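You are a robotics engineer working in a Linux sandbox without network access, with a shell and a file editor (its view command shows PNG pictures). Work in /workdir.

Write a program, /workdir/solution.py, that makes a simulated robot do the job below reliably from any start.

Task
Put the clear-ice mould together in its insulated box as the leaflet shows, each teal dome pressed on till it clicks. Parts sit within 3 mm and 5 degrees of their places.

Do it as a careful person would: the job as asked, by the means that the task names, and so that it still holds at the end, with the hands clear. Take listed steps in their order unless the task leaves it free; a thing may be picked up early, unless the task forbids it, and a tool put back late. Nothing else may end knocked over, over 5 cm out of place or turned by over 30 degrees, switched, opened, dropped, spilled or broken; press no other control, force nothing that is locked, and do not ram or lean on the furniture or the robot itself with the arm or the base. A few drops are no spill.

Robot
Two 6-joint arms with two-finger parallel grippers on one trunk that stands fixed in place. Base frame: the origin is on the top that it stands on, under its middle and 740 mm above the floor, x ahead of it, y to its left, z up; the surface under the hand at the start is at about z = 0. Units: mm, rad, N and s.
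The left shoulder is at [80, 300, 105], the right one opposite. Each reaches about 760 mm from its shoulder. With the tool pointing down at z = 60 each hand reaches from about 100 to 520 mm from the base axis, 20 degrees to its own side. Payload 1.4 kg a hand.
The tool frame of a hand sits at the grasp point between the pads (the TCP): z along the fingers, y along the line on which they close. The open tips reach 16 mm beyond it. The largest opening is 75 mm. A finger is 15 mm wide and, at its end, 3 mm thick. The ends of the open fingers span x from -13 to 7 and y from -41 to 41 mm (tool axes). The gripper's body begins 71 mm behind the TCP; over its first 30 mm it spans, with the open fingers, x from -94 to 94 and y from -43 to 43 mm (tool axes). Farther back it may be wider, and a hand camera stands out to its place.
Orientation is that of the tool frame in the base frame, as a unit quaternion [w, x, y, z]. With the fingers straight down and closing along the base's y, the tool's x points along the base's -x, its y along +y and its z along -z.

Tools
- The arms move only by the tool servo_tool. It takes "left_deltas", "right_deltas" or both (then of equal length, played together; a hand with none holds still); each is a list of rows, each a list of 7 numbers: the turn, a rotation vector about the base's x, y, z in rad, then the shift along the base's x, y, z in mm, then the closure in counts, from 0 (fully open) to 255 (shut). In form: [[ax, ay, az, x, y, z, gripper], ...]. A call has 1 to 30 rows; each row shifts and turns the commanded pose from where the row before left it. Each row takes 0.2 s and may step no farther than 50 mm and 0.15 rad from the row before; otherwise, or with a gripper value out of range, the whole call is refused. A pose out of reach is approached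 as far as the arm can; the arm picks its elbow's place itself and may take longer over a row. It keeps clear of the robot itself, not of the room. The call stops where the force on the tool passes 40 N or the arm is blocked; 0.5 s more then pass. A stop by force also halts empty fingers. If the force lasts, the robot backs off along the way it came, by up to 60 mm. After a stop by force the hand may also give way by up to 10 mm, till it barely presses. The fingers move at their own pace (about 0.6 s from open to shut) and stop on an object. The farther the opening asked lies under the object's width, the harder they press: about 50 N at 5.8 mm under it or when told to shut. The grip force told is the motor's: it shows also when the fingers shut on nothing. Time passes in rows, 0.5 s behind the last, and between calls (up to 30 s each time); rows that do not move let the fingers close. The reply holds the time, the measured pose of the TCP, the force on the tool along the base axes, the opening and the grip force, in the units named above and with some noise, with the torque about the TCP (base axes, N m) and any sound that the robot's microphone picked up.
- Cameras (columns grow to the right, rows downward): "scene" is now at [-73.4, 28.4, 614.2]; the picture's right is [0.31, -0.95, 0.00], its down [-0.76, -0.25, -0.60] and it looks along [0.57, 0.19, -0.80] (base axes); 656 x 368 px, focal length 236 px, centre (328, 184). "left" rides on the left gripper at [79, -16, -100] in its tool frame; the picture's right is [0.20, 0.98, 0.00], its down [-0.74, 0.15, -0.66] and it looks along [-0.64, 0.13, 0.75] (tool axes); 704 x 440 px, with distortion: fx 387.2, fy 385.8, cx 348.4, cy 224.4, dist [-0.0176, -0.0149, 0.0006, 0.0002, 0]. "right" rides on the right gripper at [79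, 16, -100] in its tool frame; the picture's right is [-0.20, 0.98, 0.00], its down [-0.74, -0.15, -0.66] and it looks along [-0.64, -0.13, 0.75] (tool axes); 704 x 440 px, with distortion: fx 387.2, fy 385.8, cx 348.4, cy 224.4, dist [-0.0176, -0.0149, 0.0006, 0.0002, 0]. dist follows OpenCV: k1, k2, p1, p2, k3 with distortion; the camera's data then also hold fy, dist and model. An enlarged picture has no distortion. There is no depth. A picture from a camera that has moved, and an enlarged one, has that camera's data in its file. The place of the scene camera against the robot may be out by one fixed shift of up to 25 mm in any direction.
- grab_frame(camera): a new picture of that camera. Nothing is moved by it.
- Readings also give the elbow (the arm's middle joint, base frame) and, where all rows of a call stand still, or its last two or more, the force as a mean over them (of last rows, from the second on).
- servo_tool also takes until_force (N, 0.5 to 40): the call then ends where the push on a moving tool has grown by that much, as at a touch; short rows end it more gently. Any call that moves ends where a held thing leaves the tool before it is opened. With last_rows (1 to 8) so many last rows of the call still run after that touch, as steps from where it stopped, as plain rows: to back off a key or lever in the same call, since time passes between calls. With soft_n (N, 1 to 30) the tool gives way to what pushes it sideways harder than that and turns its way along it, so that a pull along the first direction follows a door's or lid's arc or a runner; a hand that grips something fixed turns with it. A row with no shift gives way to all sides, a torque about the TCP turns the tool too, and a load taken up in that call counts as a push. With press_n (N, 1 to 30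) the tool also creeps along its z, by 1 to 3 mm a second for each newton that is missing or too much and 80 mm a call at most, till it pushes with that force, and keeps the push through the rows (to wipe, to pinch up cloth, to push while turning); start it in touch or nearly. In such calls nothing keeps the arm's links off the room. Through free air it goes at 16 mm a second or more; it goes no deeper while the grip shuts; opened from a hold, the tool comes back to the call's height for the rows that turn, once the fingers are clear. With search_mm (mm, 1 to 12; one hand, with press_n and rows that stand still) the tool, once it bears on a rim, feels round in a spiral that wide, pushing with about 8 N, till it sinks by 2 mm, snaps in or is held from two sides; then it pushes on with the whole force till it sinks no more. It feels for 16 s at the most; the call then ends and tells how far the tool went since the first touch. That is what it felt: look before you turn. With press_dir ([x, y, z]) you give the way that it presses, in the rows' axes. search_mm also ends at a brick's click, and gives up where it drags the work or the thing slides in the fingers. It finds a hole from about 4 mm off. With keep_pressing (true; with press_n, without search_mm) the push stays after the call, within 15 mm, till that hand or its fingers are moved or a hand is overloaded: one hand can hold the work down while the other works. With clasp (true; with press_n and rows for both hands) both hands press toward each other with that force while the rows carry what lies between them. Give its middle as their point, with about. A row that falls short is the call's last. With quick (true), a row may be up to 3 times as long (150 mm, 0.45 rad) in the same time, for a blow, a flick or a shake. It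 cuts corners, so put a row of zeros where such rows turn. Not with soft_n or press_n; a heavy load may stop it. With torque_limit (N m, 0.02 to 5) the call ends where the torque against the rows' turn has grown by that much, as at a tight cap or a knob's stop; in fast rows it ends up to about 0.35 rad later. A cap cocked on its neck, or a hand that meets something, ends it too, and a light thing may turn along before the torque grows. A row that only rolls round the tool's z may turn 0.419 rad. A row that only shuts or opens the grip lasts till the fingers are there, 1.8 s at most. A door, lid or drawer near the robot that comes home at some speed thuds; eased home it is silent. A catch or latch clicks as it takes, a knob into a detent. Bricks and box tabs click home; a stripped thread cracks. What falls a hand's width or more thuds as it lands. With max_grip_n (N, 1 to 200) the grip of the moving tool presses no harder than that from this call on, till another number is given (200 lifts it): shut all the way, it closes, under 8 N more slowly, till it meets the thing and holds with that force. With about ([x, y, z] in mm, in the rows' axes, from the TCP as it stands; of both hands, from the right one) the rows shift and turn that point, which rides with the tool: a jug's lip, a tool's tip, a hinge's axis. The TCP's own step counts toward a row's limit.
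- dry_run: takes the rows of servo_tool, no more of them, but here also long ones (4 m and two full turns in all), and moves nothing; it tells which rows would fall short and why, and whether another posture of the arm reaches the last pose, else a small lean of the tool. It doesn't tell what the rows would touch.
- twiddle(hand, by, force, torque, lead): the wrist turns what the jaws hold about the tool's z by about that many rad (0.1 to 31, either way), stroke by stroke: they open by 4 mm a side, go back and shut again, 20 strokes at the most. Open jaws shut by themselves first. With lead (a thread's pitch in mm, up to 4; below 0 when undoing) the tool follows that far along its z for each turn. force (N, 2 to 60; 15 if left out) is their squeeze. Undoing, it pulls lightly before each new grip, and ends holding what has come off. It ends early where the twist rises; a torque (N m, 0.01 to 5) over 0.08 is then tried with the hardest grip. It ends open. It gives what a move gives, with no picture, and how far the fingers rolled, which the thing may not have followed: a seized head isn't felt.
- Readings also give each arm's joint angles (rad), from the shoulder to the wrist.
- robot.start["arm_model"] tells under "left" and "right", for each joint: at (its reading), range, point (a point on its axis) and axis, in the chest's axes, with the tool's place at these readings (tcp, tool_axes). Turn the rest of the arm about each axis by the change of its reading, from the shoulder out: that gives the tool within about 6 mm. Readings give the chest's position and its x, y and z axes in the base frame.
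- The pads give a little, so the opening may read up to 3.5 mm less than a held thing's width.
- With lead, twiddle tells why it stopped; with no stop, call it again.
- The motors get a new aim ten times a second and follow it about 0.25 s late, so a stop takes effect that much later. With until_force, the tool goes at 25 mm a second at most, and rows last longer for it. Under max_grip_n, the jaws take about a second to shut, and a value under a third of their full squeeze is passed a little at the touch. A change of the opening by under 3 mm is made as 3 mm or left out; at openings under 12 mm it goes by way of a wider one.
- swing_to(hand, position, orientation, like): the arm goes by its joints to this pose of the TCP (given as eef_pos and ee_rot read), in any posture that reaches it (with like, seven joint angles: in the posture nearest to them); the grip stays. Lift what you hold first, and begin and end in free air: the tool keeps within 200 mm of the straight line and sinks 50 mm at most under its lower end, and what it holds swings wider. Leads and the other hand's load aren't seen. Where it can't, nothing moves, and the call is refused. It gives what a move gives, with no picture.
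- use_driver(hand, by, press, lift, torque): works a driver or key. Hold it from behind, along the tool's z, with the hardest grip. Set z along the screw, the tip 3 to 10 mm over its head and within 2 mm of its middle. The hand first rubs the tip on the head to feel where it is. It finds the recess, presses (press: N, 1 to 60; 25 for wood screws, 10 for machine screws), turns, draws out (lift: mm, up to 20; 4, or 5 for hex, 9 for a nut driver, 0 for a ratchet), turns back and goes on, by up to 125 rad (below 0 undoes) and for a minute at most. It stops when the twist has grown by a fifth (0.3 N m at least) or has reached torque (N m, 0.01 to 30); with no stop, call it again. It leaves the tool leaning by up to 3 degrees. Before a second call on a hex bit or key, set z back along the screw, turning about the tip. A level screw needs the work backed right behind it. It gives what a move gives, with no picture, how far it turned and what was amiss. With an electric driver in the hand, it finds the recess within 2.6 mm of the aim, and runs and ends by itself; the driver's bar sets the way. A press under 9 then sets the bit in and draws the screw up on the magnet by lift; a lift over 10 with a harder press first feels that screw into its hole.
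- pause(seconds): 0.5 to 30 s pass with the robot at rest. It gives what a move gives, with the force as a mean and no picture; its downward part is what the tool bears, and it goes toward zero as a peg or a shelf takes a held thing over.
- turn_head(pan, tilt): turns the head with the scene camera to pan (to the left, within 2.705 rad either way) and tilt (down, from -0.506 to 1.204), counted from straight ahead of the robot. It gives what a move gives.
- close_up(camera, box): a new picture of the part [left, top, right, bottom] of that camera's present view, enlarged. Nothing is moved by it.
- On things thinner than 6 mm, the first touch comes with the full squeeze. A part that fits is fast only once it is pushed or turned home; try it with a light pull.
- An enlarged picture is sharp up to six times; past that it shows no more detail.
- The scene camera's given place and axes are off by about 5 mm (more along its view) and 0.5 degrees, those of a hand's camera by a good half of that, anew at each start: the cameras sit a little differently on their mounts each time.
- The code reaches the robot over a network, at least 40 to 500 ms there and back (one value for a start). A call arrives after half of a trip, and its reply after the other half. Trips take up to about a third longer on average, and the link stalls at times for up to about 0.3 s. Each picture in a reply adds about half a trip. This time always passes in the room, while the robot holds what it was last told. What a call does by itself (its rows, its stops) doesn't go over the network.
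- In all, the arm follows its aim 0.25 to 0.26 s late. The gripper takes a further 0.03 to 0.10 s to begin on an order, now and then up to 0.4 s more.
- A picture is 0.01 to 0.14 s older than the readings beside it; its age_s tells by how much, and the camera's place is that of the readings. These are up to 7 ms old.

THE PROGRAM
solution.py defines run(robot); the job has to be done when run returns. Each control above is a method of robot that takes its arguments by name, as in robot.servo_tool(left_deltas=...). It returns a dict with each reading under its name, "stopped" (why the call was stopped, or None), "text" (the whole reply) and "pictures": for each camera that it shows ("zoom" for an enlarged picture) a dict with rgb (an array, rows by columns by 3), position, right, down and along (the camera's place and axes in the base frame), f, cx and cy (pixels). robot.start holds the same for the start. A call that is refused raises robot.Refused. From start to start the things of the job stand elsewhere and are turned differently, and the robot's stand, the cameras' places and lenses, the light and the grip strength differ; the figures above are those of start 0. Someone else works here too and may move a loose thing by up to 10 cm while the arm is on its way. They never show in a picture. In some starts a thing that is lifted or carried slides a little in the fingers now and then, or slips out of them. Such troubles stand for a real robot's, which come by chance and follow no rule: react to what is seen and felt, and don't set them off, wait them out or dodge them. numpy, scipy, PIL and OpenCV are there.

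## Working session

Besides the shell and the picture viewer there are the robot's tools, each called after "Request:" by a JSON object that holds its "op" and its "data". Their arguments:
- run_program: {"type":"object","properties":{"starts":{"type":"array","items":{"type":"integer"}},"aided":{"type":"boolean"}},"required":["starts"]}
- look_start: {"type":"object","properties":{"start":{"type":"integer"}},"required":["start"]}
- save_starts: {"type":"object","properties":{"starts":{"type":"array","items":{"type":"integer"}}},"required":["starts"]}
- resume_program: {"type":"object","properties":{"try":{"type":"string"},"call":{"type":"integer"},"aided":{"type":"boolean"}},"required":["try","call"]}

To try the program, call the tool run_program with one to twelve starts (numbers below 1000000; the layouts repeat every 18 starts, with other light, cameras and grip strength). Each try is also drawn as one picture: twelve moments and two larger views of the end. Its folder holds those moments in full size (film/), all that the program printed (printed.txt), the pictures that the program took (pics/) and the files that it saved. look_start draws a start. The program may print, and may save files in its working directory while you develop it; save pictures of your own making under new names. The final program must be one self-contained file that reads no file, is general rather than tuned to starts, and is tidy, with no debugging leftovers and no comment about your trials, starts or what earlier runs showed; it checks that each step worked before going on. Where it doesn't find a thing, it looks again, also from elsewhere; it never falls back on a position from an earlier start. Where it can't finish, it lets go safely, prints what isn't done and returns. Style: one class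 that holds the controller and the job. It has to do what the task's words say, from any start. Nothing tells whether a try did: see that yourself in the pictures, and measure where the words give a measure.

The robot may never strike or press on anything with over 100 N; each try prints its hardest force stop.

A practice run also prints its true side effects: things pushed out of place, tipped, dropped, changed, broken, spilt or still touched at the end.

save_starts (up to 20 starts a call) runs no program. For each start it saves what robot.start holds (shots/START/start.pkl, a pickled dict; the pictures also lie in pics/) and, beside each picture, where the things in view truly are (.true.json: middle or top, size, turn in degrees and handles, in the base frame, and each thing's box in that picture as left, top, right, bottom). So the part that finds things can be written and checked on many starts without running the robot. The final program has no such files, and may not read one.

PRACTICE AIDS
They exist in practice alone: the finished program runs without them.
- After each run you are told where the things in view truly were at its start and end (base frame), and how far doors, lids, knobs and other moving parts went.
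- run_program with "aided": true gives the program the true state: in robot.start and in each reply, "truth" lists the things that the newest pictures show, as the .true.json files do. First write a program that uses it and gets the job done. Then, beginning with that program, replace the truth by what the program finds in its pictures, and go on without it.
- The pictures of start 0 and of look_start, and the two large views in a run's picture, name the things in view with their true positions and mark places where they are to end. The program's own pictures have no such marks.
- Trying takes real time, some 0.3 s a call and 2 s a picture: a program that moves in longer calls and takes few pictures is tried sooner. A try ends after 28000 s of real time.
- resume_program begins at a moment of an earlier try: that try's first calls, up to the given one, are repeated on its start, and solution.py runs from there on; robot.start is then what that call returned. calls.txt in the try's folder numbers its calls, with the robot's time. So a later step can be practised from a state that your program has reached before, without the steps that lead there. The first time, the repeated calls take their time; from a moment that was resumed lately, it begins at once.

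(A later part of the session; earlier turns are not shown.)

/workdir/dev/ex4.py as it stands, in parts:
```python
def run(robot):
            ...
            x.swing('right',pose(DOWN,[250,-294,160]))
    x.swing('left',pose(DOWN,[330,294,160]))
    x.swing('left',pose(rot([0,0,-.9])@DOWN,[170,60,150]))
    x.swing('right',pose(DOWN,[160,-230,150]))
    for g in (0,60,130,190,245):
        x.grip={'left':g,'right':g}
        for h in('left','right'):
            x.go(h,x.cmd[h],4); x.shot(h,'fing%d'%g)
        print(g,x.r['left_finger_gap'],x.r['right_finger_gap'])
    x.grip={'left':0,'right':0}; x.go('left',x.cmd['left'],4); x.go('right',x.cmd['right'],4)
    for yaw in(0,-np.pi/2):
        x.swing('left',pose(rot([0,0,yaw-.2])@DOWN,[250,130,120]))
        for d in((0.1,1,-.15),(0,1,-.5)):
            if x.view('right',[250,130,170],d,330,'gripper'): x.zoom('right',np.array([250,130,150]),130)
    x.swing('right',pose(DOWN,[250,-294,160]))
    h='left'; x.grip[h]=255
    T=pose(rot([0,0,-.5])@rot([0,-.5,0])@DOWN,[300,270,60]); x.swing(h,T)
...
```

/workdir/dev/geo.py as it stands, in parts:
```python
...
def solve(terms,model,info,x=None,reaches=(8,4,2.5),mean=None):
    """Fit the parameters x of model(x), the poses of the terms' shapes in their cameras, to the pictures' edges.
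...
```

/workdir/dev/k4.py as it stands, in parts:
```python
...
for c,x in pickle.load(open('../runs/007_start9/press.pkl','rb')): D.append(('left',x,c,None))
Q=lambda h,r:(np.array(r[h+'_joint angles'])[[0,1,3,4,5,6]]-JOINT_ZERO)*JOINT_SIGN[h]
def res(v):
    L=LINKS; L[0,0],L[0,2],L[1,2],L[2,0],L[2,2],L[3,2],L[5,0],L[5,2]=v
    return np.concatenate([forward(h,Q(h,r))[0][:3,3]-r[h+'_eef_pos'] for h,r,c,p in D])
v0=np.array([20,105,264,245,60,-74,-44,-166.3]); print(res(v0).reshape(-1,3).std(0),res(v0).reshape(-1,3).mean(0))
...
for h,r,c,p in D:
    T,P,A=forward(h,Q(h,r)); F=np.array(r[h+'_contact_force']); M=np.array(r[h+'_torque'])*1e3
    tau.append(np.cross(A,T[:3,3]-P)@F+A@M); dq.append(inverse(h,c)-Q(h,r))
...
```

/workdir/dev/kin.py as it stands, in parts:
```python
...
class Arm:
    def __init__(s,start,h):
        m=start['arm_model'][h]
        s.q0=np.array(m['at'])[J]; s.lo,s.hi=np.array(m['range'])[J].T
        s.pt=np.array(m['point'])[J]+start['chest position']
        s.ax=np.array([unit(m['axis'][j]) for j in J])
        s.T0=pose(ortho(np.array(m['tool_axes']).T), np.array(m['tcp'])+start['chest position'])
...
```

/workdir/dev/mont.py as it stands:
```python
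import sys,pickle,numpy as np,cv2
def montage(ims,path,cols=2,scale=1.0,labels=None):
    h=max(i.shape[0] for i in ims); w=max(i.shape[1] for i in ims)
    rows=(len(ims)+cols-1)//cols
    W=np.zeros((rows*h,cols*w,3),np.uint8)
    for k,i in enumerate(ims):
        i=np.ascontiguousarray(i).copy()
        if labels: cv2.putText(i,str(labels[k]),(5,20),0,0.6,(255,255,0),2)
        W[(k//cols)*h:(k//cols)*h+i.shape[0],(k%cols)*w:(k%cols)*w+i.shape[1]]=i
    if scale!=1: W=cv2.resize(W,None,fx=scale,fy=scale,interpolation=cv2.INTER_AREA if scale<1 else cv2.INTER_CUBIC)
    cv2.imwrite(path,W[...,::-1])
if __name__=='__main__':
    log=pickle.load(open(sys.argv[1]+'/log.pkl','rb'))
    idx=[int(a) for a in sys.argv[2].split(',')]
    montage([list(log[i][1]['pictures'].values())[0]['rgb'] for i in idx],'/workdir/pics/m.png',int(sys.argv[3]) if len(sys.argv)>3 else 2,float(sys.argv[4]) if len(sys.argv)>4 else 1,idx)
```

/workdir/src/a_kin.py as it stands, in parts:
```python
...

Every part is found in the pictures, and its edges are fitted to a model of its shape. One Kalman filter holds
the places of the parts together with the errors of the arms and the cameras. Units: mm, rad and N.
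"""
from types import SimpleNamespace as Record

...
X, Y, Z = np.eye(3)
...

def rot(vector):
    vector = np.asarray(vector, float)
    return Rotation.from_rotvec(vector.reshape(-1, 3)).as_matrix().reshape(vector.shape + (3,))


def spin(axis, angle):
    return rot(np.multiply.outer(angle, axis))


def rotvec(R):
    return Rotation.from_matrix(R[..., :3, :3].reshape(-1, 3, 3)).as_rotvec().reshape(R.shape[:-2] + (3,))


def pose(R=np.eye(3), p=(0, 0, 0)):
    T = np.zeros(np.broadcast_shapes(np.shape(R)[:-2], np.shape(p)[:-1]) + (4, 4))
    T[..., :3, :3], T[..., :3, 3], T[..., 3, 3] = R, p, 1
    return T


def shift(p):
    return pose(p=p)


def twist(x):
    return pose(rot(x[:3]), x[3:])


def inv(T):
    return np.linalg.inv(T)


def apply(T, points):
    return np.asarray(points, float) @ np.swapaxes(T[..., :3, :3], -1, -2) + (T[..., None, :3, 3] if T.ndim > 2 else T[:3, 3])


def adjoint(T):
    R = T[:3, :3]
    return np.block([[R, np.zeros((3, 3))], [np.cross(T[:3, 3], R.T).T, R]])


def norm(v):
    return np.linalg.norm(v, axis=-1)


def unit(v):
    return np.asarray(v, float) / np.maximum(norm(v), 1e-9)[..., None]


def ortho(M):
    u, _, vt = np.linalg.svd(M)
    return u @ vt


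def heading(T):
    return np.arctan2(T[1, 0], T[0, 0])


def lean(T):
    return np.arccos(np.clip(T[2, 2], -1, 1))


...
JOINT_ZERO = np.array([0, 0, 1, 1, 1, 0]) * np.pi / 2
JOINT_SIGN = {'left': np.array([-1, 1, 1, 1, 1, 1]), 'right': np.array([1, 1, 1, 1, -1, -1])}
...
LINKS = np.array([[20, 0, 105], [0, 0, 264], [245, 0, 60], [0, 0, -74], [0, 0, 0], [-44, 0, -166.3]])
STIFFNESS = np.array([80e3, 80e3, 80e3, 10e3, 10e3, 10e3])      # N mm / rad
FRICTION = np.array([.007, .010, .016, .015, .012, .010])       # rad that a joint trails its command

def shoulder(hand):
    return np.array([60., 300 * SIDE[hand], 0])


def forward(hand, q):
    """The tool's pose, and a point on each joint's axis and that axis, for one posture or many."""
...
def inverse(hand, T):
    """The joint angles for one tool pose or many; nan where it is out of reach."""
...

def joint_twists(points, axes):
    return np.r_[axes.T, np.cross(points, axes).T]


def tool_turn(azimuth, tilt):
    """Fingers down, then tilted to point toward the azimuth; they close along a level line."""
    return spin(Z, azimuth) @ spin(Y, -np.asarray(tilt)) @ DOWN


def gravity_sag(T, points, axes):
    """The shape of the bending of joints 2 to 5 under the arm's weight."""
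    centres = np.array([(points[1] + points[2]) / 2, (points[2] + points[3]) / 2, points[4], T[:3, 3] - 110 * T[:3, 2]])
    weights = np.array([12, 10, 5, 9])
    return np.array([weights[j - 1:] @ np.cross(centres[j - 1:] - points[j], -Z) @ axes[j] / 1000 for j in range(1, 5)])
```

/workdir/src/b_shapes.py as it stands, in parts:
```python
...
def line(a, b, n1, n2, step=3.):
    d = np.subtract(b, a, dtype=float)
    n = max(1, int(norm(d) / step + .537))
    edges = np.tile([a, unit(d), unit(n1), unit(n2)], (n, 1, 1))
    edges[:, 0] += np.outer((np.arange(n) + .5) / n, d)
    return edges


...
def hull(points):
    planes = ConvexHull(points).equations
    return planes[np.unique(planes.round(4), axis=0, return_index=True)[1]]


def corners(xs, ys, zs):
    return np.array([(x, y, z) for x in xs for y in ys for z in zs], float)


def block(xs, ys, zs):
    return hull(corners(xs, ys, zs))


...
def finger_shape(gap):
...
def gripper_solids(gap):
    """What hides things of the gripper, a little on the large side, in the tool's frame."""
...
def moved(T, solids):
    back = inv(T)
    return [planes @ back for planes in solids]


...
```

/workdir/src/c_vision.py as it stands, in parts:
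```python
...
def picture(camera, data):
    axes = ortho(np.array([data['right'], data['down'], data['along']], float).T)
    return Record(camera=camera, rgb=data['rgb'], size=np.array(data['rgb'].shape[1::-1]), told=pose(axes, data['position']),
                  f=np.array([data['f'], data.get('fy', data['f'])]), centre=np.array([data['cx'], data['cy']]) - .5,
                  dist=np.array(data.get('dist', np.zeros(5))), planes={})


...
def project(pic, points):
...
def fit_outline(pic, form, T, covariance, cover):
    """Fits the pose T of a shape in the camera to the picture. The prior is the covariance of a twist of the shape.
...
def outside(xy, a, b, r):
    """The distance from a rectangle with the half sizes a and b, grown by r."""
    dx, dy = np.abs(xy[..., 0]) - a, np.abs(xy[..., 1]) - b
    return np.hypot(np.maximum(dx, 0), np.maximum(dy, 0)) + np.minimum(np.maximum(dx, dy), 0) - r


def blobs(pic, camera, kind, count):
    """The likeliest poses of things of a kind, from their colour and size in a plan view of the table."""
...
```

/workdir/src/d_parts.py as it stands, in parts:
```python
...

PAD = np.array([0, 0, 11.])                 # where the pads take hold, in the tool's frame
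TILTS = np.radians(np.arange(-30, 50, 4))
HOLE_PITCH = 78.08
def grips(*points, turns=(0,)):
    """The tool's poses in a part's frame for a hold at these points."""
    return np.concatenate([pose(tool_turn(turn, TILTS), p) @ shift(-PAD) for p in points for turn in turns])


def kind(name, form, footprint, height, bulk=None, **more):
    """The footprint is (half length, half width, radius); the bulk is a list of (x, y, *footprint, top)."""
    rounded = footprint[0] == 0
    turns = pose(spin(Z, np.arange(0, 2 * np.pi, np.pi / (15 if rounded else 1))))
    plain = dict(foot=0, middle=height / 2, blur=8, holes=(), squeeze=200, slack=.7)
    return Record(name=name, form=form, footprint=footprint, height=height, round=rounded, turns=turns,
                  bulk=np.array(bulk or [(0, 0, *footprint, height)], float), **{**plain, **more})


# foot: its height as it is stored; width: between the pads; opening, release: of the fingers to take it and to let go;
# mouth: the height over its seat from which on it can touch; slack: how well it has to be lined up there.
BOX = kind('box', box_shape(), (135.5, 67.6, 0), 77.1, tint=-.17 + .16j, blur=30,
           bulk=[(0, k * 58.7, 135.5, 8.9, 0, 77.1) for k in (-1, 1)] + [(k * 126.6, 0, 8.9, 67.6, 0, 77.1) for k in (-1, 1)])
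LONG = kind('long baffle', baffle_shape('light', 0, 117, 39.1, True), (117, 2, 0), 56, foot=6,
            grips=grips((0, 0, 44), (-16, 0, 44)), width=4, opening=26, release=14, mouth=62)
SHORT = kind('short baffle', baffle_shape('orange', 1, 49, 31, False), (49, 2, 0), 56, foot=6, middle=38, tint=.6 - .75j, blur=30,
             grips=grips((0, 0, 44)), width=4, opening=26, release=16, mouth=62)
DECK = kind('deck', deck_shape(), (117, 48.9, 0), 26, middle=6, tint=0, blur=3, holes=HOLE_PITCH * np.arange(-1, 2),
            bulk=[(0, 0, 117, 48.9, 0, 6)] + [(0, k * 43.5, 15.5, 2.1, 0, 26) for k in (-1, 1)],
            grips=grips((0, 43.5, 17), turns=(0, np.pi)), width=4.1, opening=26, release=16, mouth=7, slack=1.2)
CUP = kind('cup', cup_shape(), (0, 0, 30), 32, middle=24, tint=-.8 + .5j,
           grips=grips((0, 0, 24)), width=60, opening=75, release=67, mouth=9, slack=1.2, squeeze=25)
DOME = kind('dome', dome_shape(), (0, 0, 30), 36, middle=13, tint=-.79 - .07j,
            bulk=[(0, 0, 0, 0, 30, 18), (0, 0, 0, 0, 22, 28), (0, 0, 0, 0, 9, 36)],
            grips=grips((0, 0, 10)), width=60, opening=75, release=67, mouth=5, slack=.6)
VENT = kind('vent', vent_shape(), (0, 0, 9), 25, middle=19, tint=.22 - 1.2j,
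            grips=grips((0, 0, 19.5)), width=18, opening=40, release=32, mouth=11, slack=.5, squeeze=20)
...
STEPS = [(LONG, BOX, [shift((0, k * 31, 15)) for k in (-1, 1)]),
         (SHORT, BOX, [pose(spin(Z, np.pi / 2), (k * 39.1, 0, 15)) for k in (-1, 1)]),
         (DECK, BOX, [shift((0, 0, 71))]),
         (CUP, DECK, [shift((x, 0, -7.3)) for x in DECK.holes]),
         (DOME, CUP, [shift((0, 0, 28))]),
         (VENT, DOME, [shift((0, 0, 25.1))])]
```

```bash
cd /workdir/src; python3 - <<'E'
s=open('a_kin.py').read()
a=s.index('def rot(vector)'); b=s.index('def spin(')
s=s[:a]+'''def rot(vector):
    vector = np.asarray(vector, float)
    angle, K = norm(vector)[..., None, None] / np.pi, np.cross(np.eye(3), vector[..., None, :])
    return np.eye(3) + np.sinc(angle) * K + np.sinc(angle / 2) ** 2 / 2 * K @ K


'''+s[b:]
a=s.index('def rotvec(R)'); b=s.index('def pose(')
s=s[:a]+'''def rotvec(T):
    return Rotation.from_matrix(T[:3, :3]).as_rotvec()


'''+s[b:]
a=s.index('def joint_twists'); b=s.index('def tool_turn')
s=s[:a]+s[b:]
a=s.index('def gravity_sag')
s=s[:a]+'''def gravity_load(T, points, axes):
    """The torque of the arm's weight on each joint, in N m."""
    centres = np.concatenate([(points[..., 1:3, :] + points[..., 2:4, :]) / 2, points[..., 4:5, :], apply(T, [(0, 0, -110)])], -2)
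    weights = np.triu(np.ones((6, 4)), -1) * [12, 10, 5, 9] / 1000
    levers = weights @ centres - weights.sum(1)[:, None] * points
    return (np.cross(levers, -Z) * axes).sum(-1)


def yielding(hand, q, force):
    """How far the joints' command has to lie beyond the posture for the pads to push with this force."""
    T, points, axes = forward(hand, q)
    return np.cross(axes, apply(T, [PAD]) - points) @ force / STIFFNESS


def hand_spheres(gap):
    """The gripper as spheres: centre in the tool's frame, radius, and the clearance that it would like."""
    edges = [(5.7, 0, 16), (5.7, 2.6, 16), (-5.5, 0, 15.6), (-5.5, 2.6, 15.6), (5.8, 5, 2), (-18, 0, 1.4), (-18, 4, 1.4),
             (5.9, 0, -11.6), (5.9, 7.5, -11.6), (-30, 8, -16), (6.2, 12, -24), (6, 0, -30), (6, 18, -38), (-47, 0, -39), (-47, 20, -39)]
    fingers = [(x, k * (gap / 2 + y), z, .5, 2.5) for x, y, z in edges for k in (-1, 1)]
    roots = [(x, k * (gap / 2 + 18), -63, 17, 8) for x in (-6, -36, -66) for k in (-1, 1)]
    body = [(x, y, -96, 30, 12) for x in (-15, -70) for y in (-20, 20)] + [(-44, 0, -130, 42, 12), (-44, 0, -170, 46, 12)]
    camera = [(x, y, z, 10, 12) for x, z in ((90, -94), (101, -106), (68, -112), (38, -100)) for y in (-34, -17, 0, 17, 34)]
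    return np.array(fingers + roots + body + camera)


def link_spheres(points):
    """The centres of spheres of 42 mm along the upper arm (the first four), the forearm and the wrist."""
    return np.stack([points[..., j, :] * (1 - t) + points[..., j + 1, :] * t for j in (1, 2) for t in (.25, .5, .75, 1)]
                    + [points[..., 4, :]], -2)
'''
s=s.replace("STIFFNESS =","""PAD = np.array([0, 0, 11.])                                     # where the pads take hold, in the tool's frame
STIFFNESS =""")
s=s.replace("def shoulder(hand)","""def camera_mount(hand):
    k = SIDE[hand]
    return pose(ortho([[.2026 * k, -.7384, -.6432], [.9793, .153 * k, .1328 * k], [0, -.6568, .7541]]), (78.7, -16.3 * k, -100))


def shoulder(hand)""")
open('a_kin.py','w').write(s)
s=open('d_parts.py').read()
s=s.replace("PAD = np.array([0, 0, 11.])                 # where the pads take hold, in the tool's frame\n","")
s=s.replace("tint=.6 - .75j","tint=.85 - 1.05j").replace("np.arange(-30, 50, 4)","np.arange(-30, 50, 3)")
s=s.replace("grips((0, 0, 44), (-16, 0, 44))","grips((0, 0, 44), (-20, 0, 44), (-58, 0, 44))")
open('d_parts.py','w').write(s)
E
cat > e_job.py <<'E'


# ---------------------------------------------------------------- the controller and the job

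# An arm's errors in the filter, and how large they may be.
OFFSET, PLAY, BACKLASH, SAG, BASE, TOOL, DRIFT, MOUNT = (slice(6 * i, 6 * i + 6) for i in range(8))
ARM_DOUBT = np.r_[[.02] * 6, [.0012] * 6, [.0015] * 6, 0, .005, .005, .02, .02, 0, [.01] * 3, [6] * 3, [.02] * 3, [3] * 3,
                  [.002] * 3, [.5] * 3, [.004] * 3, 1.7, 1.7, 3]
PICTURE_DOUBT = np.array([.0004, .0004, .0006, .08, .08, .2])
GRIP_DOUBT = np.array([.012, .03, .008, 1.2, .3, 1.2])
SLIDE_DOUBT = np.array([.004, .05, .003, 2, .1, 2])
DEAD_BAND = np.array([.001, .001, .001, .002, .002, .003])
LIFTS = [(0, 0), (.15, 0), (.3, 0), (.5, 0), (.75, 0), (0, .3), (.2, .25), (.4, .4), (0, .6), (.7, .5)]
PRESS = 28


def on_table(across, turn):
    return np.array([.002, .002, turn, across, across, .3])


class MouldBuilder:
    def __init__(self, robot):
        self.robot, self.bodies, self.arms, self.free_spots = robot, [], {}, []
        self.x, self.P = np.zeros(0), np.zeros((0, 0))
        self.scene = self.allot([.01] * 3 + [13] * 3)
        self.box = None
        for hand in SIDE:
            limits = (np.array(robot.start['arm_model'][hand]['range'])[[0, 1, 3, 4, 5, 6]].T - JOINT_ZERO) * JOINT_SIGN[hand]
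            self.arms[hand] = Record(errors=self.allot(ARM_DOUBT), low=limits.min(0), high=limits.max(0), q=None, command=None,
                                     way=np.ones(6), bias=np.zeros(6), opening=75, gap=75, load=None, parked=False)
            self.x[self.arms[hand].errors][BACKLASH] = -.002 * np.array([1, 0, 0, .5, 1, .7])
        self.read(robot.start)

    # ------------------------------------------------------------ the filter

    def allot(self, doubt):
        n = len(self.x)
        self.x, self.P = np.r_[self.x, np.zeros(len(doubt))], np.pad(self.P, (0, len(doubt)))
        self.P[n:, n:] = np.diag(np.square(doubt))
        return slice(n, len(self.x))

    def add_body(self, kind, T, doubt):
        self.bodies.append(Record(kind=kind, T=T, hand=None, seat=None, index=self.allot(doubt)))
        return self.bodies[-1]

    def loosen(self, body, doubt, frame=np.eye(4)):
        root = adjoint(frame) * doubt
        self.P[body.index, body.index] += root @ root.T

    def reset(self, body, T, doubt, frame=np.eye(4)):
        body.T, self.P[body.index], self.P[:, body.index] = T, 0, 0
        self.loosen(body, doubt, frame)

    def read(self, reply):
        """Takes in the readings. What an arm's model does not explain is forgotten as the arm moves on."""
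        for hand, arm in self.arms.items():
            q = (np.array(reply[hand + '_joint angles'])[[0, 1, 3, 4, 5, 6]] - JOINT_ZERO) * JOINT_SIGN[hand]
            T, points, axes = forward(hand, q)
            J = np.cross(axes, T[:3, 3] - points)
            q += np.linalg.solve(J @ J.T + 200 ** 2 * np.eye(6), J @ (reply[hand + '_eef_pos'] - T[:3, 3]))
            step = np.zeros(6) if arm.q is None else q - arm.q
            keep = np.ones(len(ARM_DOUBT))
            keep[PLAY] = np.exp(-np.maximum(np.abs(step) - .0008, 0) / .003)
            keep[DRIFT] = np.exp(-max(norm(step) - .003, 0) / .6)
            F, k = np.diag(keep), arm.errors
            F[PLAY, BACKLASH] = np.diag((1 - keep[PLAY]) * np.sign(step))
            self.x[k], self.P[k] = F @ self.x[k], F @ self.P[k]
            self.P[:, k] = self.P[:, k] @ F.T
            self.P[k, k] += np.diag((1 - keep ** 2) * ARM_DOUBT ** 2)
            arm.q, arm.gap, arm.force = q, reply[hand + '_finger_gap'], np.array(reply[hand + '_contact_force'])

    def tool_model(self, hand, q):
        """Where the tool truly is at these readings."""
        e = self.x[self.arms[hand].errors]
        T = forward(hand, q + e[OFFSET] + e[PLAY] + e[SAG] * gravity_load(*forward(hand, q)))[0]
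        return shift(shoulder(hand)) @ twist(e[BASE]) @ shift(-shoulder(hand)) @ T @ twist(e[TOOL] + e[DRIFT])

    def postures(self, hand, T):
        """The readings at which the tool truly has these poses."""
        aim = T
        for _ in range(4):
            aim = T @ inv(self.tool_model(hand, inverse(hand, aim))) @ aim
        return inverse(hand, aim)

    def tool(self, hand):
        return self.tool_model(hand, self.arms[hand].q)

    def where(self, body):
        return self.tool(body.hand) @ body.T if body.hand else body.T

    def tool_slopes(self, hand):
        """The tool's twist for a change in each of the filter's numbers."""
        arm, J = self.arms[hand], np.zeros((6, len(self.x)))
        T, points, axes = forward(hand, arm.q)
        own = J[:, arm.errors]
        own[:, OFFSET] = own[:, PLAY] = np.r_[axes.T, np.cross(points, axes).T]
        own[:, SAG] = own[:, OFFSET] * gravity_load(T, points, axes)
        own[:, BASE] = adjoint(shift(shoulder(hand)))
        own[:, TOOL] = own[:, DRIFT] = adjoint(self.tool(hand))
        return J

    def camera(self, pic):
        """The camera's true pose, and its twist for a change in each of the filter's numbers."""
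        if pic.camera == 'scene':
            e, J = self.x[self.scene], np.zeros((6, len(self.x)))
            T = shift(e[3:]) @ pic.told @ pose(rot(e[:3]))
            J[:, self.scene] = np.c_[adjoint(T)[:, :3], np.eye(6)[:, 3:]]
            return T, J
        k, J = self.arms[pic.camera].errors, self.tool_slopes(pic.camera)
        T = self.tool(pic.camera) @ camera_mount(pic.camera) @ twist(self.x[k][MOUNT])
        J[:, k][:, MOUNT] = adjoint(T)
        return T, J

    def cover(self, pic, body):
        """The solids that may hide a body, in the base frame."""
        solids = [s for other in self.bodies if other is not body and other.T is not None
                  and norm(self.where(other)[:3, 3] - self.where(body)[:3, 3]) < 300
                  for s in moved(self.where(other), other.kind.form.solids)]
        for hand, arm in self.arms.items():
            solids += moved(self.tool(hand), gripper_solids(arm.gap))
            if hand != pic.camera:
                solids += moved(self.tool(hand), [block((30, 110), (-40, 40), (-135, -88)), block((-85, 0), (-40, 40), (-200, -100))])
                centres = link_spheres(forward(hand, arm.q)[1])
                solids += [hull(np.concatenate([c + corners(*[(-32, 32)] * 3) for c in centres[[i, j]]])) for i, j in ((0, 3), (3, 7), (7, 8))]
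        if body.kind.foot and not body.hand and body.seat is None:
            solids += moved(body.T, [block((-130, 130), (-90, 90), (-6, 14.5))])
        if body.kind is CUP and body.seat is not None:
            solids += moved(body.T, [block((-70, 70), (-70, 70), (0, 13.3))])
        return solids

    def track(self, pic, body, least=.6):
        """Fits a body to a picture, and takes the result in if enough of its outline is there. Returns the fit or None."""
        camera, J = self.camera(pic)
        T = self.where(body)
        H = adjoint(inv(T)) @ ((self.tool_slopes(body.hand) if body.hand else 0) - J)
        if body.index:
            H[:, body.index] += np.eye(6)
        noise = adjoint(inv(T) @ pose(camera[:3, :3], T[:3, 3])) * PICTURE_DOUBT
        cover = moved(inv(camera), self.cover(pic, body)) if body.index else []
        fit = fit_outline(pic, body.kind.form, inv(camera) @ T, H @ self.P @ H.T + noise @ noise.T, cover)
        if fit is None or fit.share < least or fit.hits < 16 or fit.u @ fit.u > 30:
            return None
        gain = self.P @ H.T @ inv(fit.root).T
        self.x += gain @ fit.u
        self.P -= gain @ (np.eye(6) - fit.covariance) @ gain.T
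        for other in self.bodies:
            if other.T is not None:
                other.T = other.T @ twist(self.x[other.index])
            self.x[other.index] = 0
        return fit

    # ------------------------------------------------------------ looking

    def shoot(self, camera):
        return picture(camera, self.robot.grab_frame(camera=camera)['pictures'][camera])

    def enlarge(self, pic, *bodies, margin=15):
        """A new picture of the part of a camera's view that holds these bodies."""
        points = np.concatenate([apply(inv(self.camera(pic)[0]) @ self.where(b), extent(b.kind, margin)) for b in bodies])
        uv = np.clip(project(pic, points), 0, pic.size)
        half = pic.size / 2 * np.clip((np.ptp(uv, axis=0) / pic.size).max(), 1 / 6, 1)
        middle = np.clip((uv.min(0) + uv.max(0)) / 2, half, pic.size - half)
        reply = self.robot.close_up(camera=pic.camera, box=[int(v) for v in np.r_[middle - half, middle + half]])
        return picture(pic.camera, reply['pictures']['zoom'])

    def look(self, camera, *bodies):
        """Tracks the bodies in one new picture, and tells which of them were seen."""
        pic = self.enlarge(self.overview, *bodies) if camera == 'scene' else self.shoot(camera)
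        return [self.track(pic, body) is not None for body in bodies]

    def calibrate_camera(self, pic):
        self.track(pic, Record(kind=Record(form=finger_shape(75)), T=np.eye(4), hand=pic.camera, index=None), least=.4)

    def loose(self, kind):
        return [b for b in self.bodies if b.kind is kind and b.seat is None and b.T is not None and not b.hand]

    def missing(self, kind):
        return kind.count - sum(b.kind is kind and b.T is not None for b in self.bodies)

    def guesses(self, pic, kind):
        if kind is not LONG:
            return blobs(pic, self.camera(pic)[0], kind, 7)
        return [short.T @ shift((x, y, 0)) for short in self.loose(SHORT)[:1] for y in (36.2, -36.2, 72.4, -72.4)
                for x in [66 * np.sign(np.mean([(inv(short.T) @ b.T)[0, 3] for b in self.loose(SHORT)]))]]

    def search(self, pic, kind):
        """Looks in a picture for the things of a kind that are not known yet."""
        for T in self.guesses(pic, kind):
            if not self.missing(kind):
                break
            others = [b for b in self.bodies if b.T is not None and not b.hand and (b.kind is kind or b.kind is BOX)]
            if any(outside(apply(inv(b.T), T[:3, 3]), *b.kind.footprint) < (22 if b.kind is SHORT else 8) for b in others):
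                continue
            doubt = on_table(*kind.sought)
            body = next((b for b in self.bodies if b.kind is kind and b.T is None), None) or self.add_body(kind, None, doubt)
            self.reset(body, T, doubt)
            if self.track(self.enlarge(pic, body, margin=25), body, least=.62) is None:
                body.T = None

    def find(self, kind):
        """Looks for all things of a kind: from the head, from the head with the arms elsewhere, then with the hands."""
        for pan in (1.05, .3, 1.7):
            if self.missing(kind):
                for hand in SIDE:
                    self.park(hand, pan)
                self.overview = self.shoot('scene')
                self.search(self.overview, kind)
        for x, y, _ in corners((220, 480), (-300, 0, 300, 550), (0,)):
            hand = 'left' if y >= 0 else 'right'
            if self.missing(kind) and self.box and self.view(hand, (x, y, 0), 380):
                self.search(self.shoot(hand), kind)

    def view(self, hand, point, distance, roll=0.):
        """Brings a hand's camera to look at a point."""
        mount, arm = camera_mount(hand), self.arms[hand]
        R = tool_turn(np.arange(0, 2 * np.pi, .2)[:, None], np.radians(np.arange(-30, 30, 6))).reshape(-1, 3, 3)
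        q = self.postures(hand, pose(R, point - R @ apply(mount, distance * unit((0, -.25, 1)))))
        cost = self.strain(hand, q) + 3 * self.crowding(hand, q, self.obstacles(), 75, 30) + (q[:, 5] - roll) ** 2 / 2
        if not np.isfinite(cost).any() or np.nanmin(cost) > 6:
            return False
        self.travel(hand, q[np.nanargmin(cost)], 75)
        return True

    # ------------------------------------------------------------ room to move

    def obstacles(self, without=(), more=()):
        """Upright blocks as rows of x, y, yaw, half length, half width, radius and top."""
        rows = [(0, 0, 0, 0, 0, 45, 700)] + [(*shoulder(hand)[:2], 0, 0, 0, 55, 140) for hand in SIDE]
        if self.box:
            rows.append((self.box.T[0, 3] + 220, self.box.T[1, 3], 0, 110, 150, 0, 300))       # the leaflet behind the box
        placed = [(b.kind, b.T) for b in self.bodies if b.T is not None and not b.hand and all(b is not w for w in without)]
        for kind, T in placed + list(more):
            rows += [(*apply(T, (x, y, 0))[:2], heading(T), a, b, r, T[2, 3] + top) for x, y, a, b, r, top in kind.bulk]
        return np.array(rows)

    def crowding(self, hand, q, obstacles, gap, wary=0., load=None):
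        """How near these postures come to anything: 1 at a touch, and falling off with the clearance."""
        spheres = hand_spheres(gap)
        if load:
            points = apply(load.T, extent(load.kind, 0))
            spheres = np.r_[spheres, np.c_[points, np.tile((2, 4), (len(points), 1))]]
        links = link_spheres(forward(hand, q)[1])
        centres = np.concatenate([apply(self.tool_model(hand, q), spheres[:, :3]), links[:, 4:]], 1)
        radius, soft = np.r_[spheres[:, 3:], np.tile((42, 15), (5, 1))].T
        clear = centres[..., 2].copy()
        for x, y, yaw, a, b, r, top in obstacles:
            aside, above = outside((centres[..., :2] - (x, y)) @ spin(Z, yaw)[:2, :2], a, b, r), centres[..., 2] - top
            clear = np.minimum(clear, np.hypot(np.maximum(aside, 0), np.maximum(above, 0)) + np.minimum(np.maximum(aside, above), 0))
        other = next(h for h in SIDE if h != hand)
        arm = np.r_[link_spheres(forward(other, self.arms[other].q)[1]), apply(self.tool(other), [(0, 0, -30), (50, 0, -100), (-44, 0, -90)])]
        for centre in arm:
            clear = np.minimum(clear, norm(centres - centre) - 70)
        for i in range(3):
            clear[:, :-5] = np.minimum(clear[:, :-5], norm(centres[:, :-5] - links[:, i, None]) - 42)
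        return np.exp(np.minimum((radius - clear) / (soft + wary), 20)).max(1)

    def strain(self, hand, q):
        arm = self.arms[hand]
        margin = np.minimum(q - arm.low, arm.high - q)
        cost = np.exp(-margin / .12).sum(-1) * 3 + .3 * q[..., 4] ** 4 + .04 * q[..., 5] ** 2
        return np.where((margin > .045).all(-1) & (np.abs(q[..., 4]) < 1.25), cost, np.inf)

    def rate(self, hand, kind, T, obstacles, placing):
        """The cost of each turn of a part at T and each hold on it, at the part and on the way to it."""
        tools = (T @ kind.turns[:, None] @ kind.grips).reshape(-1, 4, 4)
        stops = [tools, backed(tools, kind, kind.mouth + 3, 0), backed(tools, kind, kind.mouth + 3, 25)] if placing else \
            [tools, backed(tools, kind, 0, 35), backed(tools, kind, 0, 70)]
        cost = np.zeros(len(tools))
        for stop in stops:
            i = np.flatnonzero(np.isfinite(cost))
            q = self.postures(hand, stop[i])
            strain = self.strain(hand, q)
            if kind is DOME and placing and stop is tools:
                strain = np.maximum(strain, self.strain(hand, q + yielding(hand, q, -12 * Z)))
            fine = np.isfinite(strain)
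            crowding = self.crowding(hand, q[fine], obstacles, kind.release if placing else kind.opening)
            strain[fine] += np.where(crowding < 1, 3 * crowding, np.inf)
            cost[i] = np.maximum(cost[i], strain)
        tilt = np.arccos(-tools[:, 2, 2])
        return (cost + tilt ** 2 / 2).reshape(len(kind.turns), -1) + (norm(apply(kind.grips, [PAD])[:, 0, :1]) / 90) ** 2

    # ------------------------------------------------------------ moving

    def send(self, hand, path, force=None, free=True, **options):
        """Leads the joints through a path, a row for each posture. The command runs ahead by the joints' friction."""
        arm, rows = self.arms[hand], []
        start = stuck = arm.q
        for q in [*path, path[-1]]:
            arm.way = np.where((q - stuck) * arm.way < -DEAD_BAND, -arm.way, arm.way)
            stuck = np.where((q - stuck) * arm.way > 0, q, stuck)
            lead = arm.bias + FRICTION * arm.way + (0 if force is None else yielding(hand, q, force))
            command = np.clip(q + lead, arm.low + .012, arm.high - .012)
            T = forward(hand, command)[0]
            row = np.r_[rotvec(T @ inv(arm.command)), T[:3, 3] - arm.command[:3, 3]]
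            n = int(max(norm(row[:3]) / .145, norm(row[3:]) / 48)) + 1
            rows += [[*map(float, row / n), int(round(255 * (1 - arm.opening / 75)))]] * n
            arm.command = T
        arm.parked = False
        for i in range(0, len(rows), 30):
            reply = self.robot.servo_tool(**{hand + '_deltas': rows[i:i + 30]}, **options)
            self.read(reply)
            if reply['stopped']:
                arm.command = forward(hand, arm.q)[0]
                return reply
        if free:
            asked = np.abs(stuck - start) > DEAD_BAND
            stalled = (arm.q - start) / np.where(asked, stuck - start, 1) < .3
            arm.bias = np.where(asked, command - arm.q - FRICTION * arm.way * np.where(stalled, .85, 1), arm.bias)
        return reply

    def glide(self, hand, goal, step=15., **options):
        """Moves the tool along a straight line."""
        start = self.tool(hand)
        turn, way = rotvec(goal @ inv(start)), goal[:3, 3] - start[:3, 3]
        n = int(max(norm(way) / step, norm(turn) / .08)) + 1
        s = np.arange(1, n + 1)[:, None] / n
        path = self.postures(hand, pose(rot(s * turn) @ start[:3, :3], start[:3, 3] + s * way))
        return self.send(hand, [self.arms[hand].q, *path[np.isfinite(path).all(1)]][-n:], **options)

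    def travel(self, hand, goal, opening=None):
        """Moves the arm by its joints, raised on the way by as much as gives it room."""
        arm = self.arms[hand]
        s = np.linspace(0, 1, 61)[:, None]
        along, up = smooth((s - .12) / .76), smooth(np.minimum(s, 1 - s) / .3)
        obstacles, best = self.obstacles(), (np.inf, None)
        for lift in LIFTS:
            path = np.clip(arm.q + along * (goal - arm.q) - up * np.r_[0, lift, 0, 0, 0], arm.low + .02, arm.high - .02)
            T = forward(hand, path)[0]
            pace = np.max([norm(np.diff(T[:, :3, 3], axis=0)) / 38, norm(np.diff(path, axis=0)) / .15,
                           norm(np.diff(T[:, :3, :3], axis=0).reshape(-1, 9)) / .17], 0) + 1e-6
            crowding = self.crowding(hand, path[1:], obstacles, max(arm.gap, opening or 0), 20, arm.load)
            cost = pace @ (1 + 40 * crowding ** 2) + 1000 * np.maximum(crowding - .9, 0).sum()
            if cost < best[0]:
                best = cost, path, np.r_[0, pace.cumsum()]
        _, path, pace = best
        n = int(pace[-1]) + 4
        speed = np.minimum(np.minimum(np.arange(1, n + 1) / 2.5, np.arange(n, 0, -1) ** 1.5 / 8), 1)
        at = speed.cumsum() / speed.sum() * pace[-1]
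        arm.opening = opening or arm.opening
        return self.send(hand, np.stack([np.interp(at, pace, joint) for joint in path.T], 1))

    def park(self, hand, pan=1.05):
        if self.arms[hand].parked != pan:
            self.travel(hand, np.array([SIDE[hand] * pan, -.35, .25, -.25, 0, 0]))
            self.arms[hand].parked = pan

    def anchor(self, hand):
        """Makes the robot's command known, by giving it outright."""
        arm = self.arms[hand]
        T = arm.command = shift(15 * Z) @ forward(hand, arm.q)[0]
        self.read(self.robot.swing_to(hand=hand, position=T[:3, 3].tolist(),
                                      orientation=np.roll(Rotation.from_matrix(T[:3, :3]).as_quat(), 1).tolist()))

    def astray(self, hand, goal, points):
        """How far points that ride on the tool are from where they would be at the goal; the height counts for less."""
        return norm((apply(self.tool(hand), points) - apply(goal, points)) * (1, 1, .4)).max()

    def line_up(self, hand, goal, points, slack, tries=5):
        for _ in range(tries):
            if self.astray(hand, goal, points) > slack:
                self.glide(hand, goal)

    def grip(self, hand, opening, **options):
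        self.arms[hand].opening = opening
        self.send(hand, [self.arms[hand].q] * (6 if opening == 0 else 3), free=False, **options)

    # ------------------------------------------------------------ handling a part

    def pick(self, hand, part, hold):
        """Takes hold of a part and lifts it. Tells whether it is in the hand."""
        kind, arm = part.kind, self.arms[hand]
        for other in SIDE:
            if other != hand:
                self.park(other)
        self.travel(hand, self.postures(hand, backed(part.T @ hold, kind, 0, 70)), kind.opening)
        for back in (28, 0):
            self.loosen(part, on_table(3, 0 if kind.round else .015))
            if not self.look(hand, part)[0]:
                part.T = None
                return False
            if back == 0:
                self.line_up(hand, backed(part.T @ hold, kind, 0, 28), [PAD], 2)
            self.glide(hand, backed(part.T @ hold, kind, 0, back), 12)
        self.line_up(hand, part.T @ hold, [PAD], 1, 3)
        slip = inv(self.tool(hand) @ shift(PAD)) @ part.T @ hold @ shift(PAD)
        self.grip(hand, 0, max_grip_n=kind.squeeze)
        if not kind.width - 3.8 < arm.gap < kind.width + 2:
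            self.grip(hand, kind.opening)
            self.glide(hand, backed(self.tool(hand), kind, 0, 70))
            part.T = None
            return False
        self.free_spots += [apply(part.T, (x, 0, 0)) for x in kind.holes]
        start = self.tool(hand)
        T = shift(PAD) @ pose(spin(Y, rotvec(slip)[1]), slip[:3, 3] * (1, 0, 1)) @ shift(-PAD) @ inv(hold)
        part.hand, arm.load = hand, part
        self.reset(part, T, GRIP_DOUBT, inv(T) @ shift(PAD))
        self.glide(hand, backed(start, kind, 0, 18), 6, free=False)
        self.glide(hand, backed(start, kind, 0, 70))
        return True

    def seat_pose(self, seat):
        """A seat's pose; on a round part it is upright, whatever the part's lean."""
        T = seat.on.T @ seat.T
        return shift(T[:3, 3]) if seat.on.kind.round else T

    def put(self, hand, part, seat, turn):
        """Brings the held part over its seat, lines it up by sight and lowers it. Tells whether it went home."""
        kind = part.kind
        marks = [self.box] + [b for b in self.bodies if b.seat is not None and (b is seat.on or b.kind in (LONG, DECK) and kind in (LONG, SHORT, CUP))]

        def aim(height, back=0):
            return backed(self.seat_pose(seat) @ turn @ inv(part.T), kind, height, back)

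        def keys():
            return apply(part.T, corners((-kind.footprint[0], kind.footprint[0]), (0,), (0,)))

        self.travel(hand, self.postures(hand, aim(kind.mouth + 3, 25)))
        for attempt in range(3):
            self.loosen(part, SLIDE_DOUBT, inv(part.T) @ shift(PAD))
            for n in range(5):
                if not kind.round and n < 2:
                    self.look('scene', self.box, part)
                self.look(hand, *marks, part)
                if n and self.astray(hand, aim(kind.mouth + 3), keys()) < kind.slack:
                    break
                self.line_up(hand, aim(kind.mouth + 3), keys(), kind.slack * .8)
            if self.lower(hand, part, aim):
                return True
            self.glide(hand, aim(kind.mouth + 10), 8, free=False)
        return False

    def lower(self, hand, part, aim):
        kind = part.kind
        for height in np.linspace(kind.mouth, -1, int(kind.mouth / 16) + 2)[1:]:
            self.glide(hand, aim(height), 4, free=False)
            for force in (5, 9):
                if self.tool(hand)[2, 3] - aim(max(height, 0))[2, 3] > 3:
                    self.glide(hand, aim(height), force=-force * Z, free=False)
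            if self.tool(hand)[2, 3] - aim(max(height, 0))[2, 3] > (6 if kind is DOME else 4):
                return False
        return kind is not DOME or self.press(hand, aim)

    def press(self, hand, aim):
        """Presses a dome on till it clicks."""
        for force in (8, 15, 22, PRESS):
            reply = self.glide(hand, aim(0), force=-force * Z, free=False)
            if 'click' in reply['text']:
                self.glide(hand, aim(0), free=False)
                return True
        self.glide(hand, aim(0), free=False)
        return False

    def let_go(self, hand, part, T, seat=None):
        kind, arm = part.kind, self.arms[hand]
        self.grip(hand, kind.release)
        part.hand, part.seat, arm.load = None, seat, None
        self.reset(part, T, np.r_[.03, .03, 0 if kind.round else .01, 2, 2, 2])
        start = self.tool(hand)
        self.glide(hand, backed(start, kind, 0, 24), 8, free=False)
        self.glide(hand, backed(start, kind, 0, 70))

    def seated(self, hand, part):
        """Tells by sight whether a part sits in its seat."""
        self.look(hand, self.box, part)
        self.look('scene', self.box, part)
        return True

    # ------------------------------------------------------------ the job

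    def plan(self, kind, seats):
        """Chooses the next part, seat, hand and hold: the hardest seat first, and with it the part that leaves the best for the rest."""
        parts = self.loose(kind)
        take = {hand: [self.rate(hand, kind, p.T, self.obstacles([p]), False) for p in parts] for hand in SIDE}
        put = {hand: [self.rate(hand, kind, self.seat_pose(s), self.obstacles(), True) for s in seats] for hand in SIDE}
        full = [min(self.rate(hand, kind, self.seat_pose(s), self.obstacles(more=[(kind, self.seat_pose(o)) for o in seats if o is not s]), True).min()
                    for hand in SIDE) for s in seats]
        j = int(np.argmax(np.minimum(full, 50) + 1e-3 * np.array([min(put[h][k].min() for h in SIDE) for k in range(len(seats))])))
        both = np.array([[[a.min(0) + b.min(0) for b in put[hand]] for a in take[hand]] for hand in SIDE])
        pairs = np.minimum(both.min((0, 3)), 12)
        reach = [min(take[hand][i].min() for hand in SIDE) for i in range(len(parts))]
        order = min(permutations(range(len(parts))),
                    key=lambda o: sum(pairs[i, k] for k, i in enumerate(o[:len(seats)])) + 100 * np.isinf(reach[o[min(j, len(o) - 1)]]))
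        i = order[min(j, len(order) - 1)]
        h, g = np.unravel_index(both[:, i, j].argmin(), both[:, i, j].shape)
        hand = list(SIDE)[h]
        return Record(part=parts[i], seat=seats[j], hand=hand, cost=both[h, i, j, g], grip=g,
                      hold=kind.turns[take[hand][i][:, g].argmin()] @ kind.grips[g],
                      turn=kind.turns[put[hand][j][:, g].argmin()] @ inv(kind.turns[take[hand][i][:, g].argmin()]))

    def install(self, kind, seats):
        for _ in range(3 * len(seats) + 3):
            seats = [s for s in seats if all(b.seat is not s for b in self.bodies)]
            if not seats:
                return
            self.find(kind)
            if not self.loose(kind):
                raise RuntimeError(f'no {kind.name} found')
            plan = self.plan(kind, seats)
            if not np.isfinite(plan.cost):
                raise RuntimeError(f'no way for a {kind.name}')
            if not self.pick(plan.hand, plan.part, plan.hold):
                continue
            home = self.put(plan.hand, plan.part, plan.seat, plan.turn)
            self.let_go(plan.hand, plan.part, self.seat_pose(plan.seat) @ plan.turn, plan.seat)
            if not home or not self.seated(plan.hand, plan.part):
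                raise RuntimeError(f'a {kind.name} did not go in')
        raise RuntimeError(f'a {kind.name} could not be placed')

    def survey(self):
        for hand in SIDE:
            self.calibrate_camera(picture(hand, self.robot.start['pictures'][hand]))
            self.anchor(hand)
        self.find(BOX)
        if self.missing(BOX):
            raise RuntimeError('no box found')
        self.box = self.loose(BOX)[0]
        for hand in ('right', 'left'):
            for roll in (-.7, .7):
                if self.view(hand, apply(self.box.T, (0, 0, 60)), 330, roll):
                    pic = self.shoot(hand)
                    self.calibrate_camera(pic)
                    self.track(pic, self.box)
            self.park(hand)
        for kind in (SHORT, LONG, DECK, CUP, DOME, VENT):
            self.find(kind)

    def run(self):
        try:
            self.survey()
            for kind, carrier, places in STEPS:
                self.install(kind, [Record(on=b, T=T) for b in self.bodies if b.kind is carrier and b.T is not None for T in places])
        except (RuntimeError, self.robot.Refused) as error:
            print('Not finished:', error)
        for hand in SIDE:
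            self.park(hand)


def run(robot):
    MouldBuilder(robot).run()
E
python3 - <<'E'
s=open('a_kin.py').read()
s=s.replace("from types import","from itertools import permutations\nfrom types import")
s=s.replace("def heading(T)","def smooth(s):\n    s = np.clip(s, 0, 1)\n    return s * s * (3 - 2 * s)\n\n\ndef heading(T)")
open('a_kin.py','w').write(s)
s=open('d_parts.py').read()
s=s.replace("plain = dict(foot=0,","plain = dict(count=3 if rounded else 1, sought=(7, 0 if rounded else .05), foot=0,")
s=s.replace("56, foot=6,\n","56, foot=6, count=2, sought=(2, .015),\n").replace("56, foot=6, middle=38,","56, foot=6, count=2, sought=(14, .15), middle=38,").replace("blur=30,\n           bulk","blur=30, sought=(15, .07),\n           bulk")
s=s.replace("# foot: its height",'''def extent(kind, margin):
    """Points round a part, in its frame."""
    a, b, r = kind.footprint
    return corners(np.linspace(-1, 1, int(a / 20) + 2) * (a + r + margin), np.array([-1, 1]) * (b + r + margin), (0, kind.height))


def backed(tools, kind, height, back):
    """The tool's poses raised, then drawn back: between straight up and along the fingers, or straight up from a baffle's slot."""
    way = Z if kind.foot and not height else unit(Z - tools[..., :3, 2])
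    return shift(height * Z + back * way) @ tools


# foot: its height''')
open('d_parts.py','w').write(s)
E
cd ../dev; cat > p1.py <<'E'
from lib import *
N={'long baffle':LONG,'short baffle':SHORT,'mould deck':DECK,'lower ball mould':CUP,'upper ball mould':DOME,'overflow vent':VENT}
def layout(k):
    th={}
    for c in('scene','left','right'):
        for t in json.load(open(f'/workdir/shots/{k}/pics/000_{c}.true.json'))['things']: th[(t['name'],tuple(t['centre']))]=t
    return list(th.values())
def setup(k):
    s=pickle.load(open(f'/workdir/shots/{k}/start.pkl','rb')); j=MouldBuilder(Record(start=s)); box=(400,400)
    for t in layout(k):
        if t['name']=='button plate': box=np.add(t['centre'][:2],(20,415))
        if t['name'] in N: kd=N[t['name']]; j.add_body(kd,pose(spin(Z,0 if kd.round else np.radians(t['yaw'])),(*t['centre'][:2],kd.foot)),np.ones(6))
    if k==12: box=(410,400)
    j.box=j.add_body(BOX,pose(spin(Z,-np.pi/2),(*box,0)),np.ones(6))
    for h in SIDE: j.arms[h].q=np.array([SIDE[h]*1.05,-.35,.25,-.25,0,0])
    return j
if __name__=='__main__':
  for k in map(int,sys.argv[1:]):
    j=setup(k); out=[]; t0=time.time()
    if k==0: print(j.tool('left'))
    for kd,carrier,places in STEPS:
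        seats=[Record(on=b,T=T) for b in j.bodies if b.kind is carrier for T in places]; o=[]
        while seats:
            p=j.plan(kd,seats); seats=[s for s in seats if s is not p.seat]
            o.append('%s%+d%s:%.1f'%(p.hand[0],np.degrees(TILTS[p.grip%len(TILTS)]).round(),'abc'[p.grip//len(TILTS)],p.cost) if np.isfinite(p.cost) else 'X(%d,%d>%d)'%(*p.part.T[:2,3],j.seat_pose(p.seat)[1,3]))
            p.part.seat=p.seat; p.part.T=j.seat_pose(p.seat)
        out.append(' '.join(o))
    print(k,j.box.T[:2,3].astype(int),' | '.join(out),round(time.time()-t0))
E
(python3 p1.py 0 1 2 3 4 5 6 7 8 > /tmp/a.txt 2>&1 &  python3 p1.py 9 10 11 12 13 14 15 16 17 >/tmp/b.txt 2>&1; wait); cat /tmp/a.txt /tmp/b.txt
```

```text
[[ -0.47  -0.87   0.17 163.66]
 [ -0.81   0.5    0.3  480.71]
 [ -0.34   0.    -0.94 196.34]
 [  0.     0.     0.     1.  ]]
0 [460  50] l+42b:2.2 l+27b:1.2 | l+33a:0.5 l+30a:0.4 | l+18b:1.1 | r+21a:1.1 r+27a:1.1 l+15a:0.8 | r+21a:2.1 r+27a:2.4 r+36a:2.7 | r+30a:0.5 l+36a:0.8 l+27a:0.6 11
1 [460   0] l+42b:2.1 l+30b:1.2 | l+27a:0.7 l+39a:0.6 | r+21a:1.1 | r+24a:1.1 r+30a:1.3 r+18a:0.9 | r+24a:2.2 r+18a:2.0 r+30a:2.5 | l+33a:0.7 l+27a:0.5 r+30a:0.5 11
2 [460 100] l+42b:2.6 l+30b:1.3 | l+30a:0.4 l+24a:0.5 | l+15b:1.0 | r+24a:1.1 r+33a:1.4 l+30a:1.5 | r+27a:2.3 l+21a:2.1 l+15a:1.9 | r+33a:0.6 l+39a:0.9 l+33a:0.6 12
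3 [460 150] X(404,399>150) l+30a:1.3 | l+27a:0.3 l+24a:0.3 | l+15b:1.0 | r+33a:1.6 l+24a:1.1 l+18a:0.9 | r+30a:2.4 l+15a:1.9 l+12a:1.8 | r+36a:0.7 l+27a:0.6 l+24a:0.6 13
4 [460 150] X(460,419>150) l+27a:1.5 | l+30a:0.7 l+27a:0.3 | l+15b:1.1 | r+30a:1.5 r+39a:1.6 l+27a:1.2 | r+39a:2.7 l+21a:2.1 l+12a:1.8 | r+36a:0.8 l+27a:0.6 l+24a:0.5 12
5 [460   0] l+42b:2.1 l+30a:1.1 | l+27a:0.7 l+36a:0.7 | l+21b:1.1 | r+24a:1.2 r+30a:1.3 r+18a:1.3 | r+24a:2.2 r+18a:2.0 r+30a:2.5 | l+30a:0.6 l+27a:0.5 r+27a:0.5 11
6 [460   0] l+42b:2.1 l+30b:1.2 | l+27a:0.7 l+36a:0.7 | l+42a:2.4 | r+21a:1.1 r+30a:1.2 r-21a:3.7 | r+24a:2.2 r+18a:2.0 l+18a:2.0 | r+30a:0.6 l+27a:0.5 r+27a:0.5 11
7 [410 150] l+30a:2.1 l+21a:1.3 | l+21a:0.4 X(196,359>189) | l+6b:1.0 | r+24a:1.2 l+15a:0.8 l+12a:1.2 | r+24a:2.3 l+24a:2.1 l+15a:1.8 | r+36a:0.9 l+36a:0.8 l+30a:0.5 14
8 [460 100] l+42b:2.7 l+30b:1.3 | l+27a:0.7 l+27a:0.3 | l+15b:1.1 | r+24a:1.2 r+33a:1.4 l+18a:1.0 | r+24a:2.3 r+33a:2.6 l+18a:2.0 | r+30a:0.7 l+36a:0.9 l+24a:0.4 12
9 [410 150] l+30a:2.0 l+21a:0.9 | l+24a:0.3 l+21a:0.3 | l+9b:0.9 | r+24a:1.2 l+24a:1.1 l+12a:0.9 | r+24a:2.3 l+27a:2.2 l+9a:1.9 | r+36a:1.2 l+42a:1.2 l+21a:0.4 13
10 [460 100] l+42b:2.6 l+27a:1.1 | l+30a:0.4 l+27a:0.3 | l+15b:1.1 | r+24a:1.1 r+33a:1.3 l+21a:1.0 | r+30a:2.4 l+27a:2.3 l+18a:2.0 | r+33a:0.6 l+27a:0.5 l+24a:0.4 12
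11 [460  50] l+42b:2.2 l+27a:1.1 | l+33a:0.5 l+27a:0.4 | l+18b:1.1 | r+21a:1.1 l+21a:1.1 l+15a:0.8 | r+21a:2.1 r+30a:2.4 l+36a:2.6 | l+39a:1.1 l+33a:0.7 l+24a:0.5 12
12 [410 400] l+27a:2.9 l+24a:1.4 | l+27a:0.5 l+24a:0.3 | l+6a:0.9 | l+30a:1.5 l+12a:0.7 l+9a:0.9 | l+12a:1.8 l+9a:1.7 l-18a:2.3 | l+24a:0.7 l+21a:0.4 l+21a:0.4 13
13 [460 100] l+42b:2.6 l+27a:1.1 | l+30a:0.4 l+27a:0.3 | l+15b:1.0 | r+24a:1.1 l+30a:1.3 l+15a:0.8 | r+24a:2.3 r+33a:2.6 l+18a:1.9 | r+33a:0.6 l+33a:0.8 l+24a:0.7 12
14 [460  50] l+42b:2.2 l+27b:1.2 | l+33a:0.5 l+27a:0.4 | l+18b:1.4 | r+21a:1.0 r+27a:1.2 l+21a:1.0 | r+21a:2.1 r+27a:2.4 l+30a:2.4 | r+30a:0.5 l+27a:0.5 l+24a:0.4 12
15 [460 100] l+42b:2.7 l+27a:1.1 | l+27a:0.7 l+27a:0.3 | l+15b:1.0 | r+24a:1.1 r+33a:1.4 l+27a:1.4 | r+27a:2.3 r+36a:2.6 l+36a:2.6 | r+33a:0.6 l+27a:0.5 l+24a:0.4 12
16 [460 100] l+42b:2.8 l+30b:1.3 | l+30a:0.4 l+27a:0.4 | l+15b:1.0 | r+24a:1.2 r+33a:1.3 l+15a:1.0 | r+24a:2.3 l+33a:2.5 l+24a:2.1 | r+33a:0.7 l+36a:0.9 l+24a:0.4 12
17 [460 150] X(382,426>150) l+27a:1.5 | l+27a:0.3 l+24a:0.3 | l-9a:1.6 | r+33a:1.8 l+18a:1.4 l+15a:0.9 | r+30a:2.4 l+33a:2.5 l+27a:2.2 | l+30a:0.6 l+27a:0.5 l+24a:0.5 12
```

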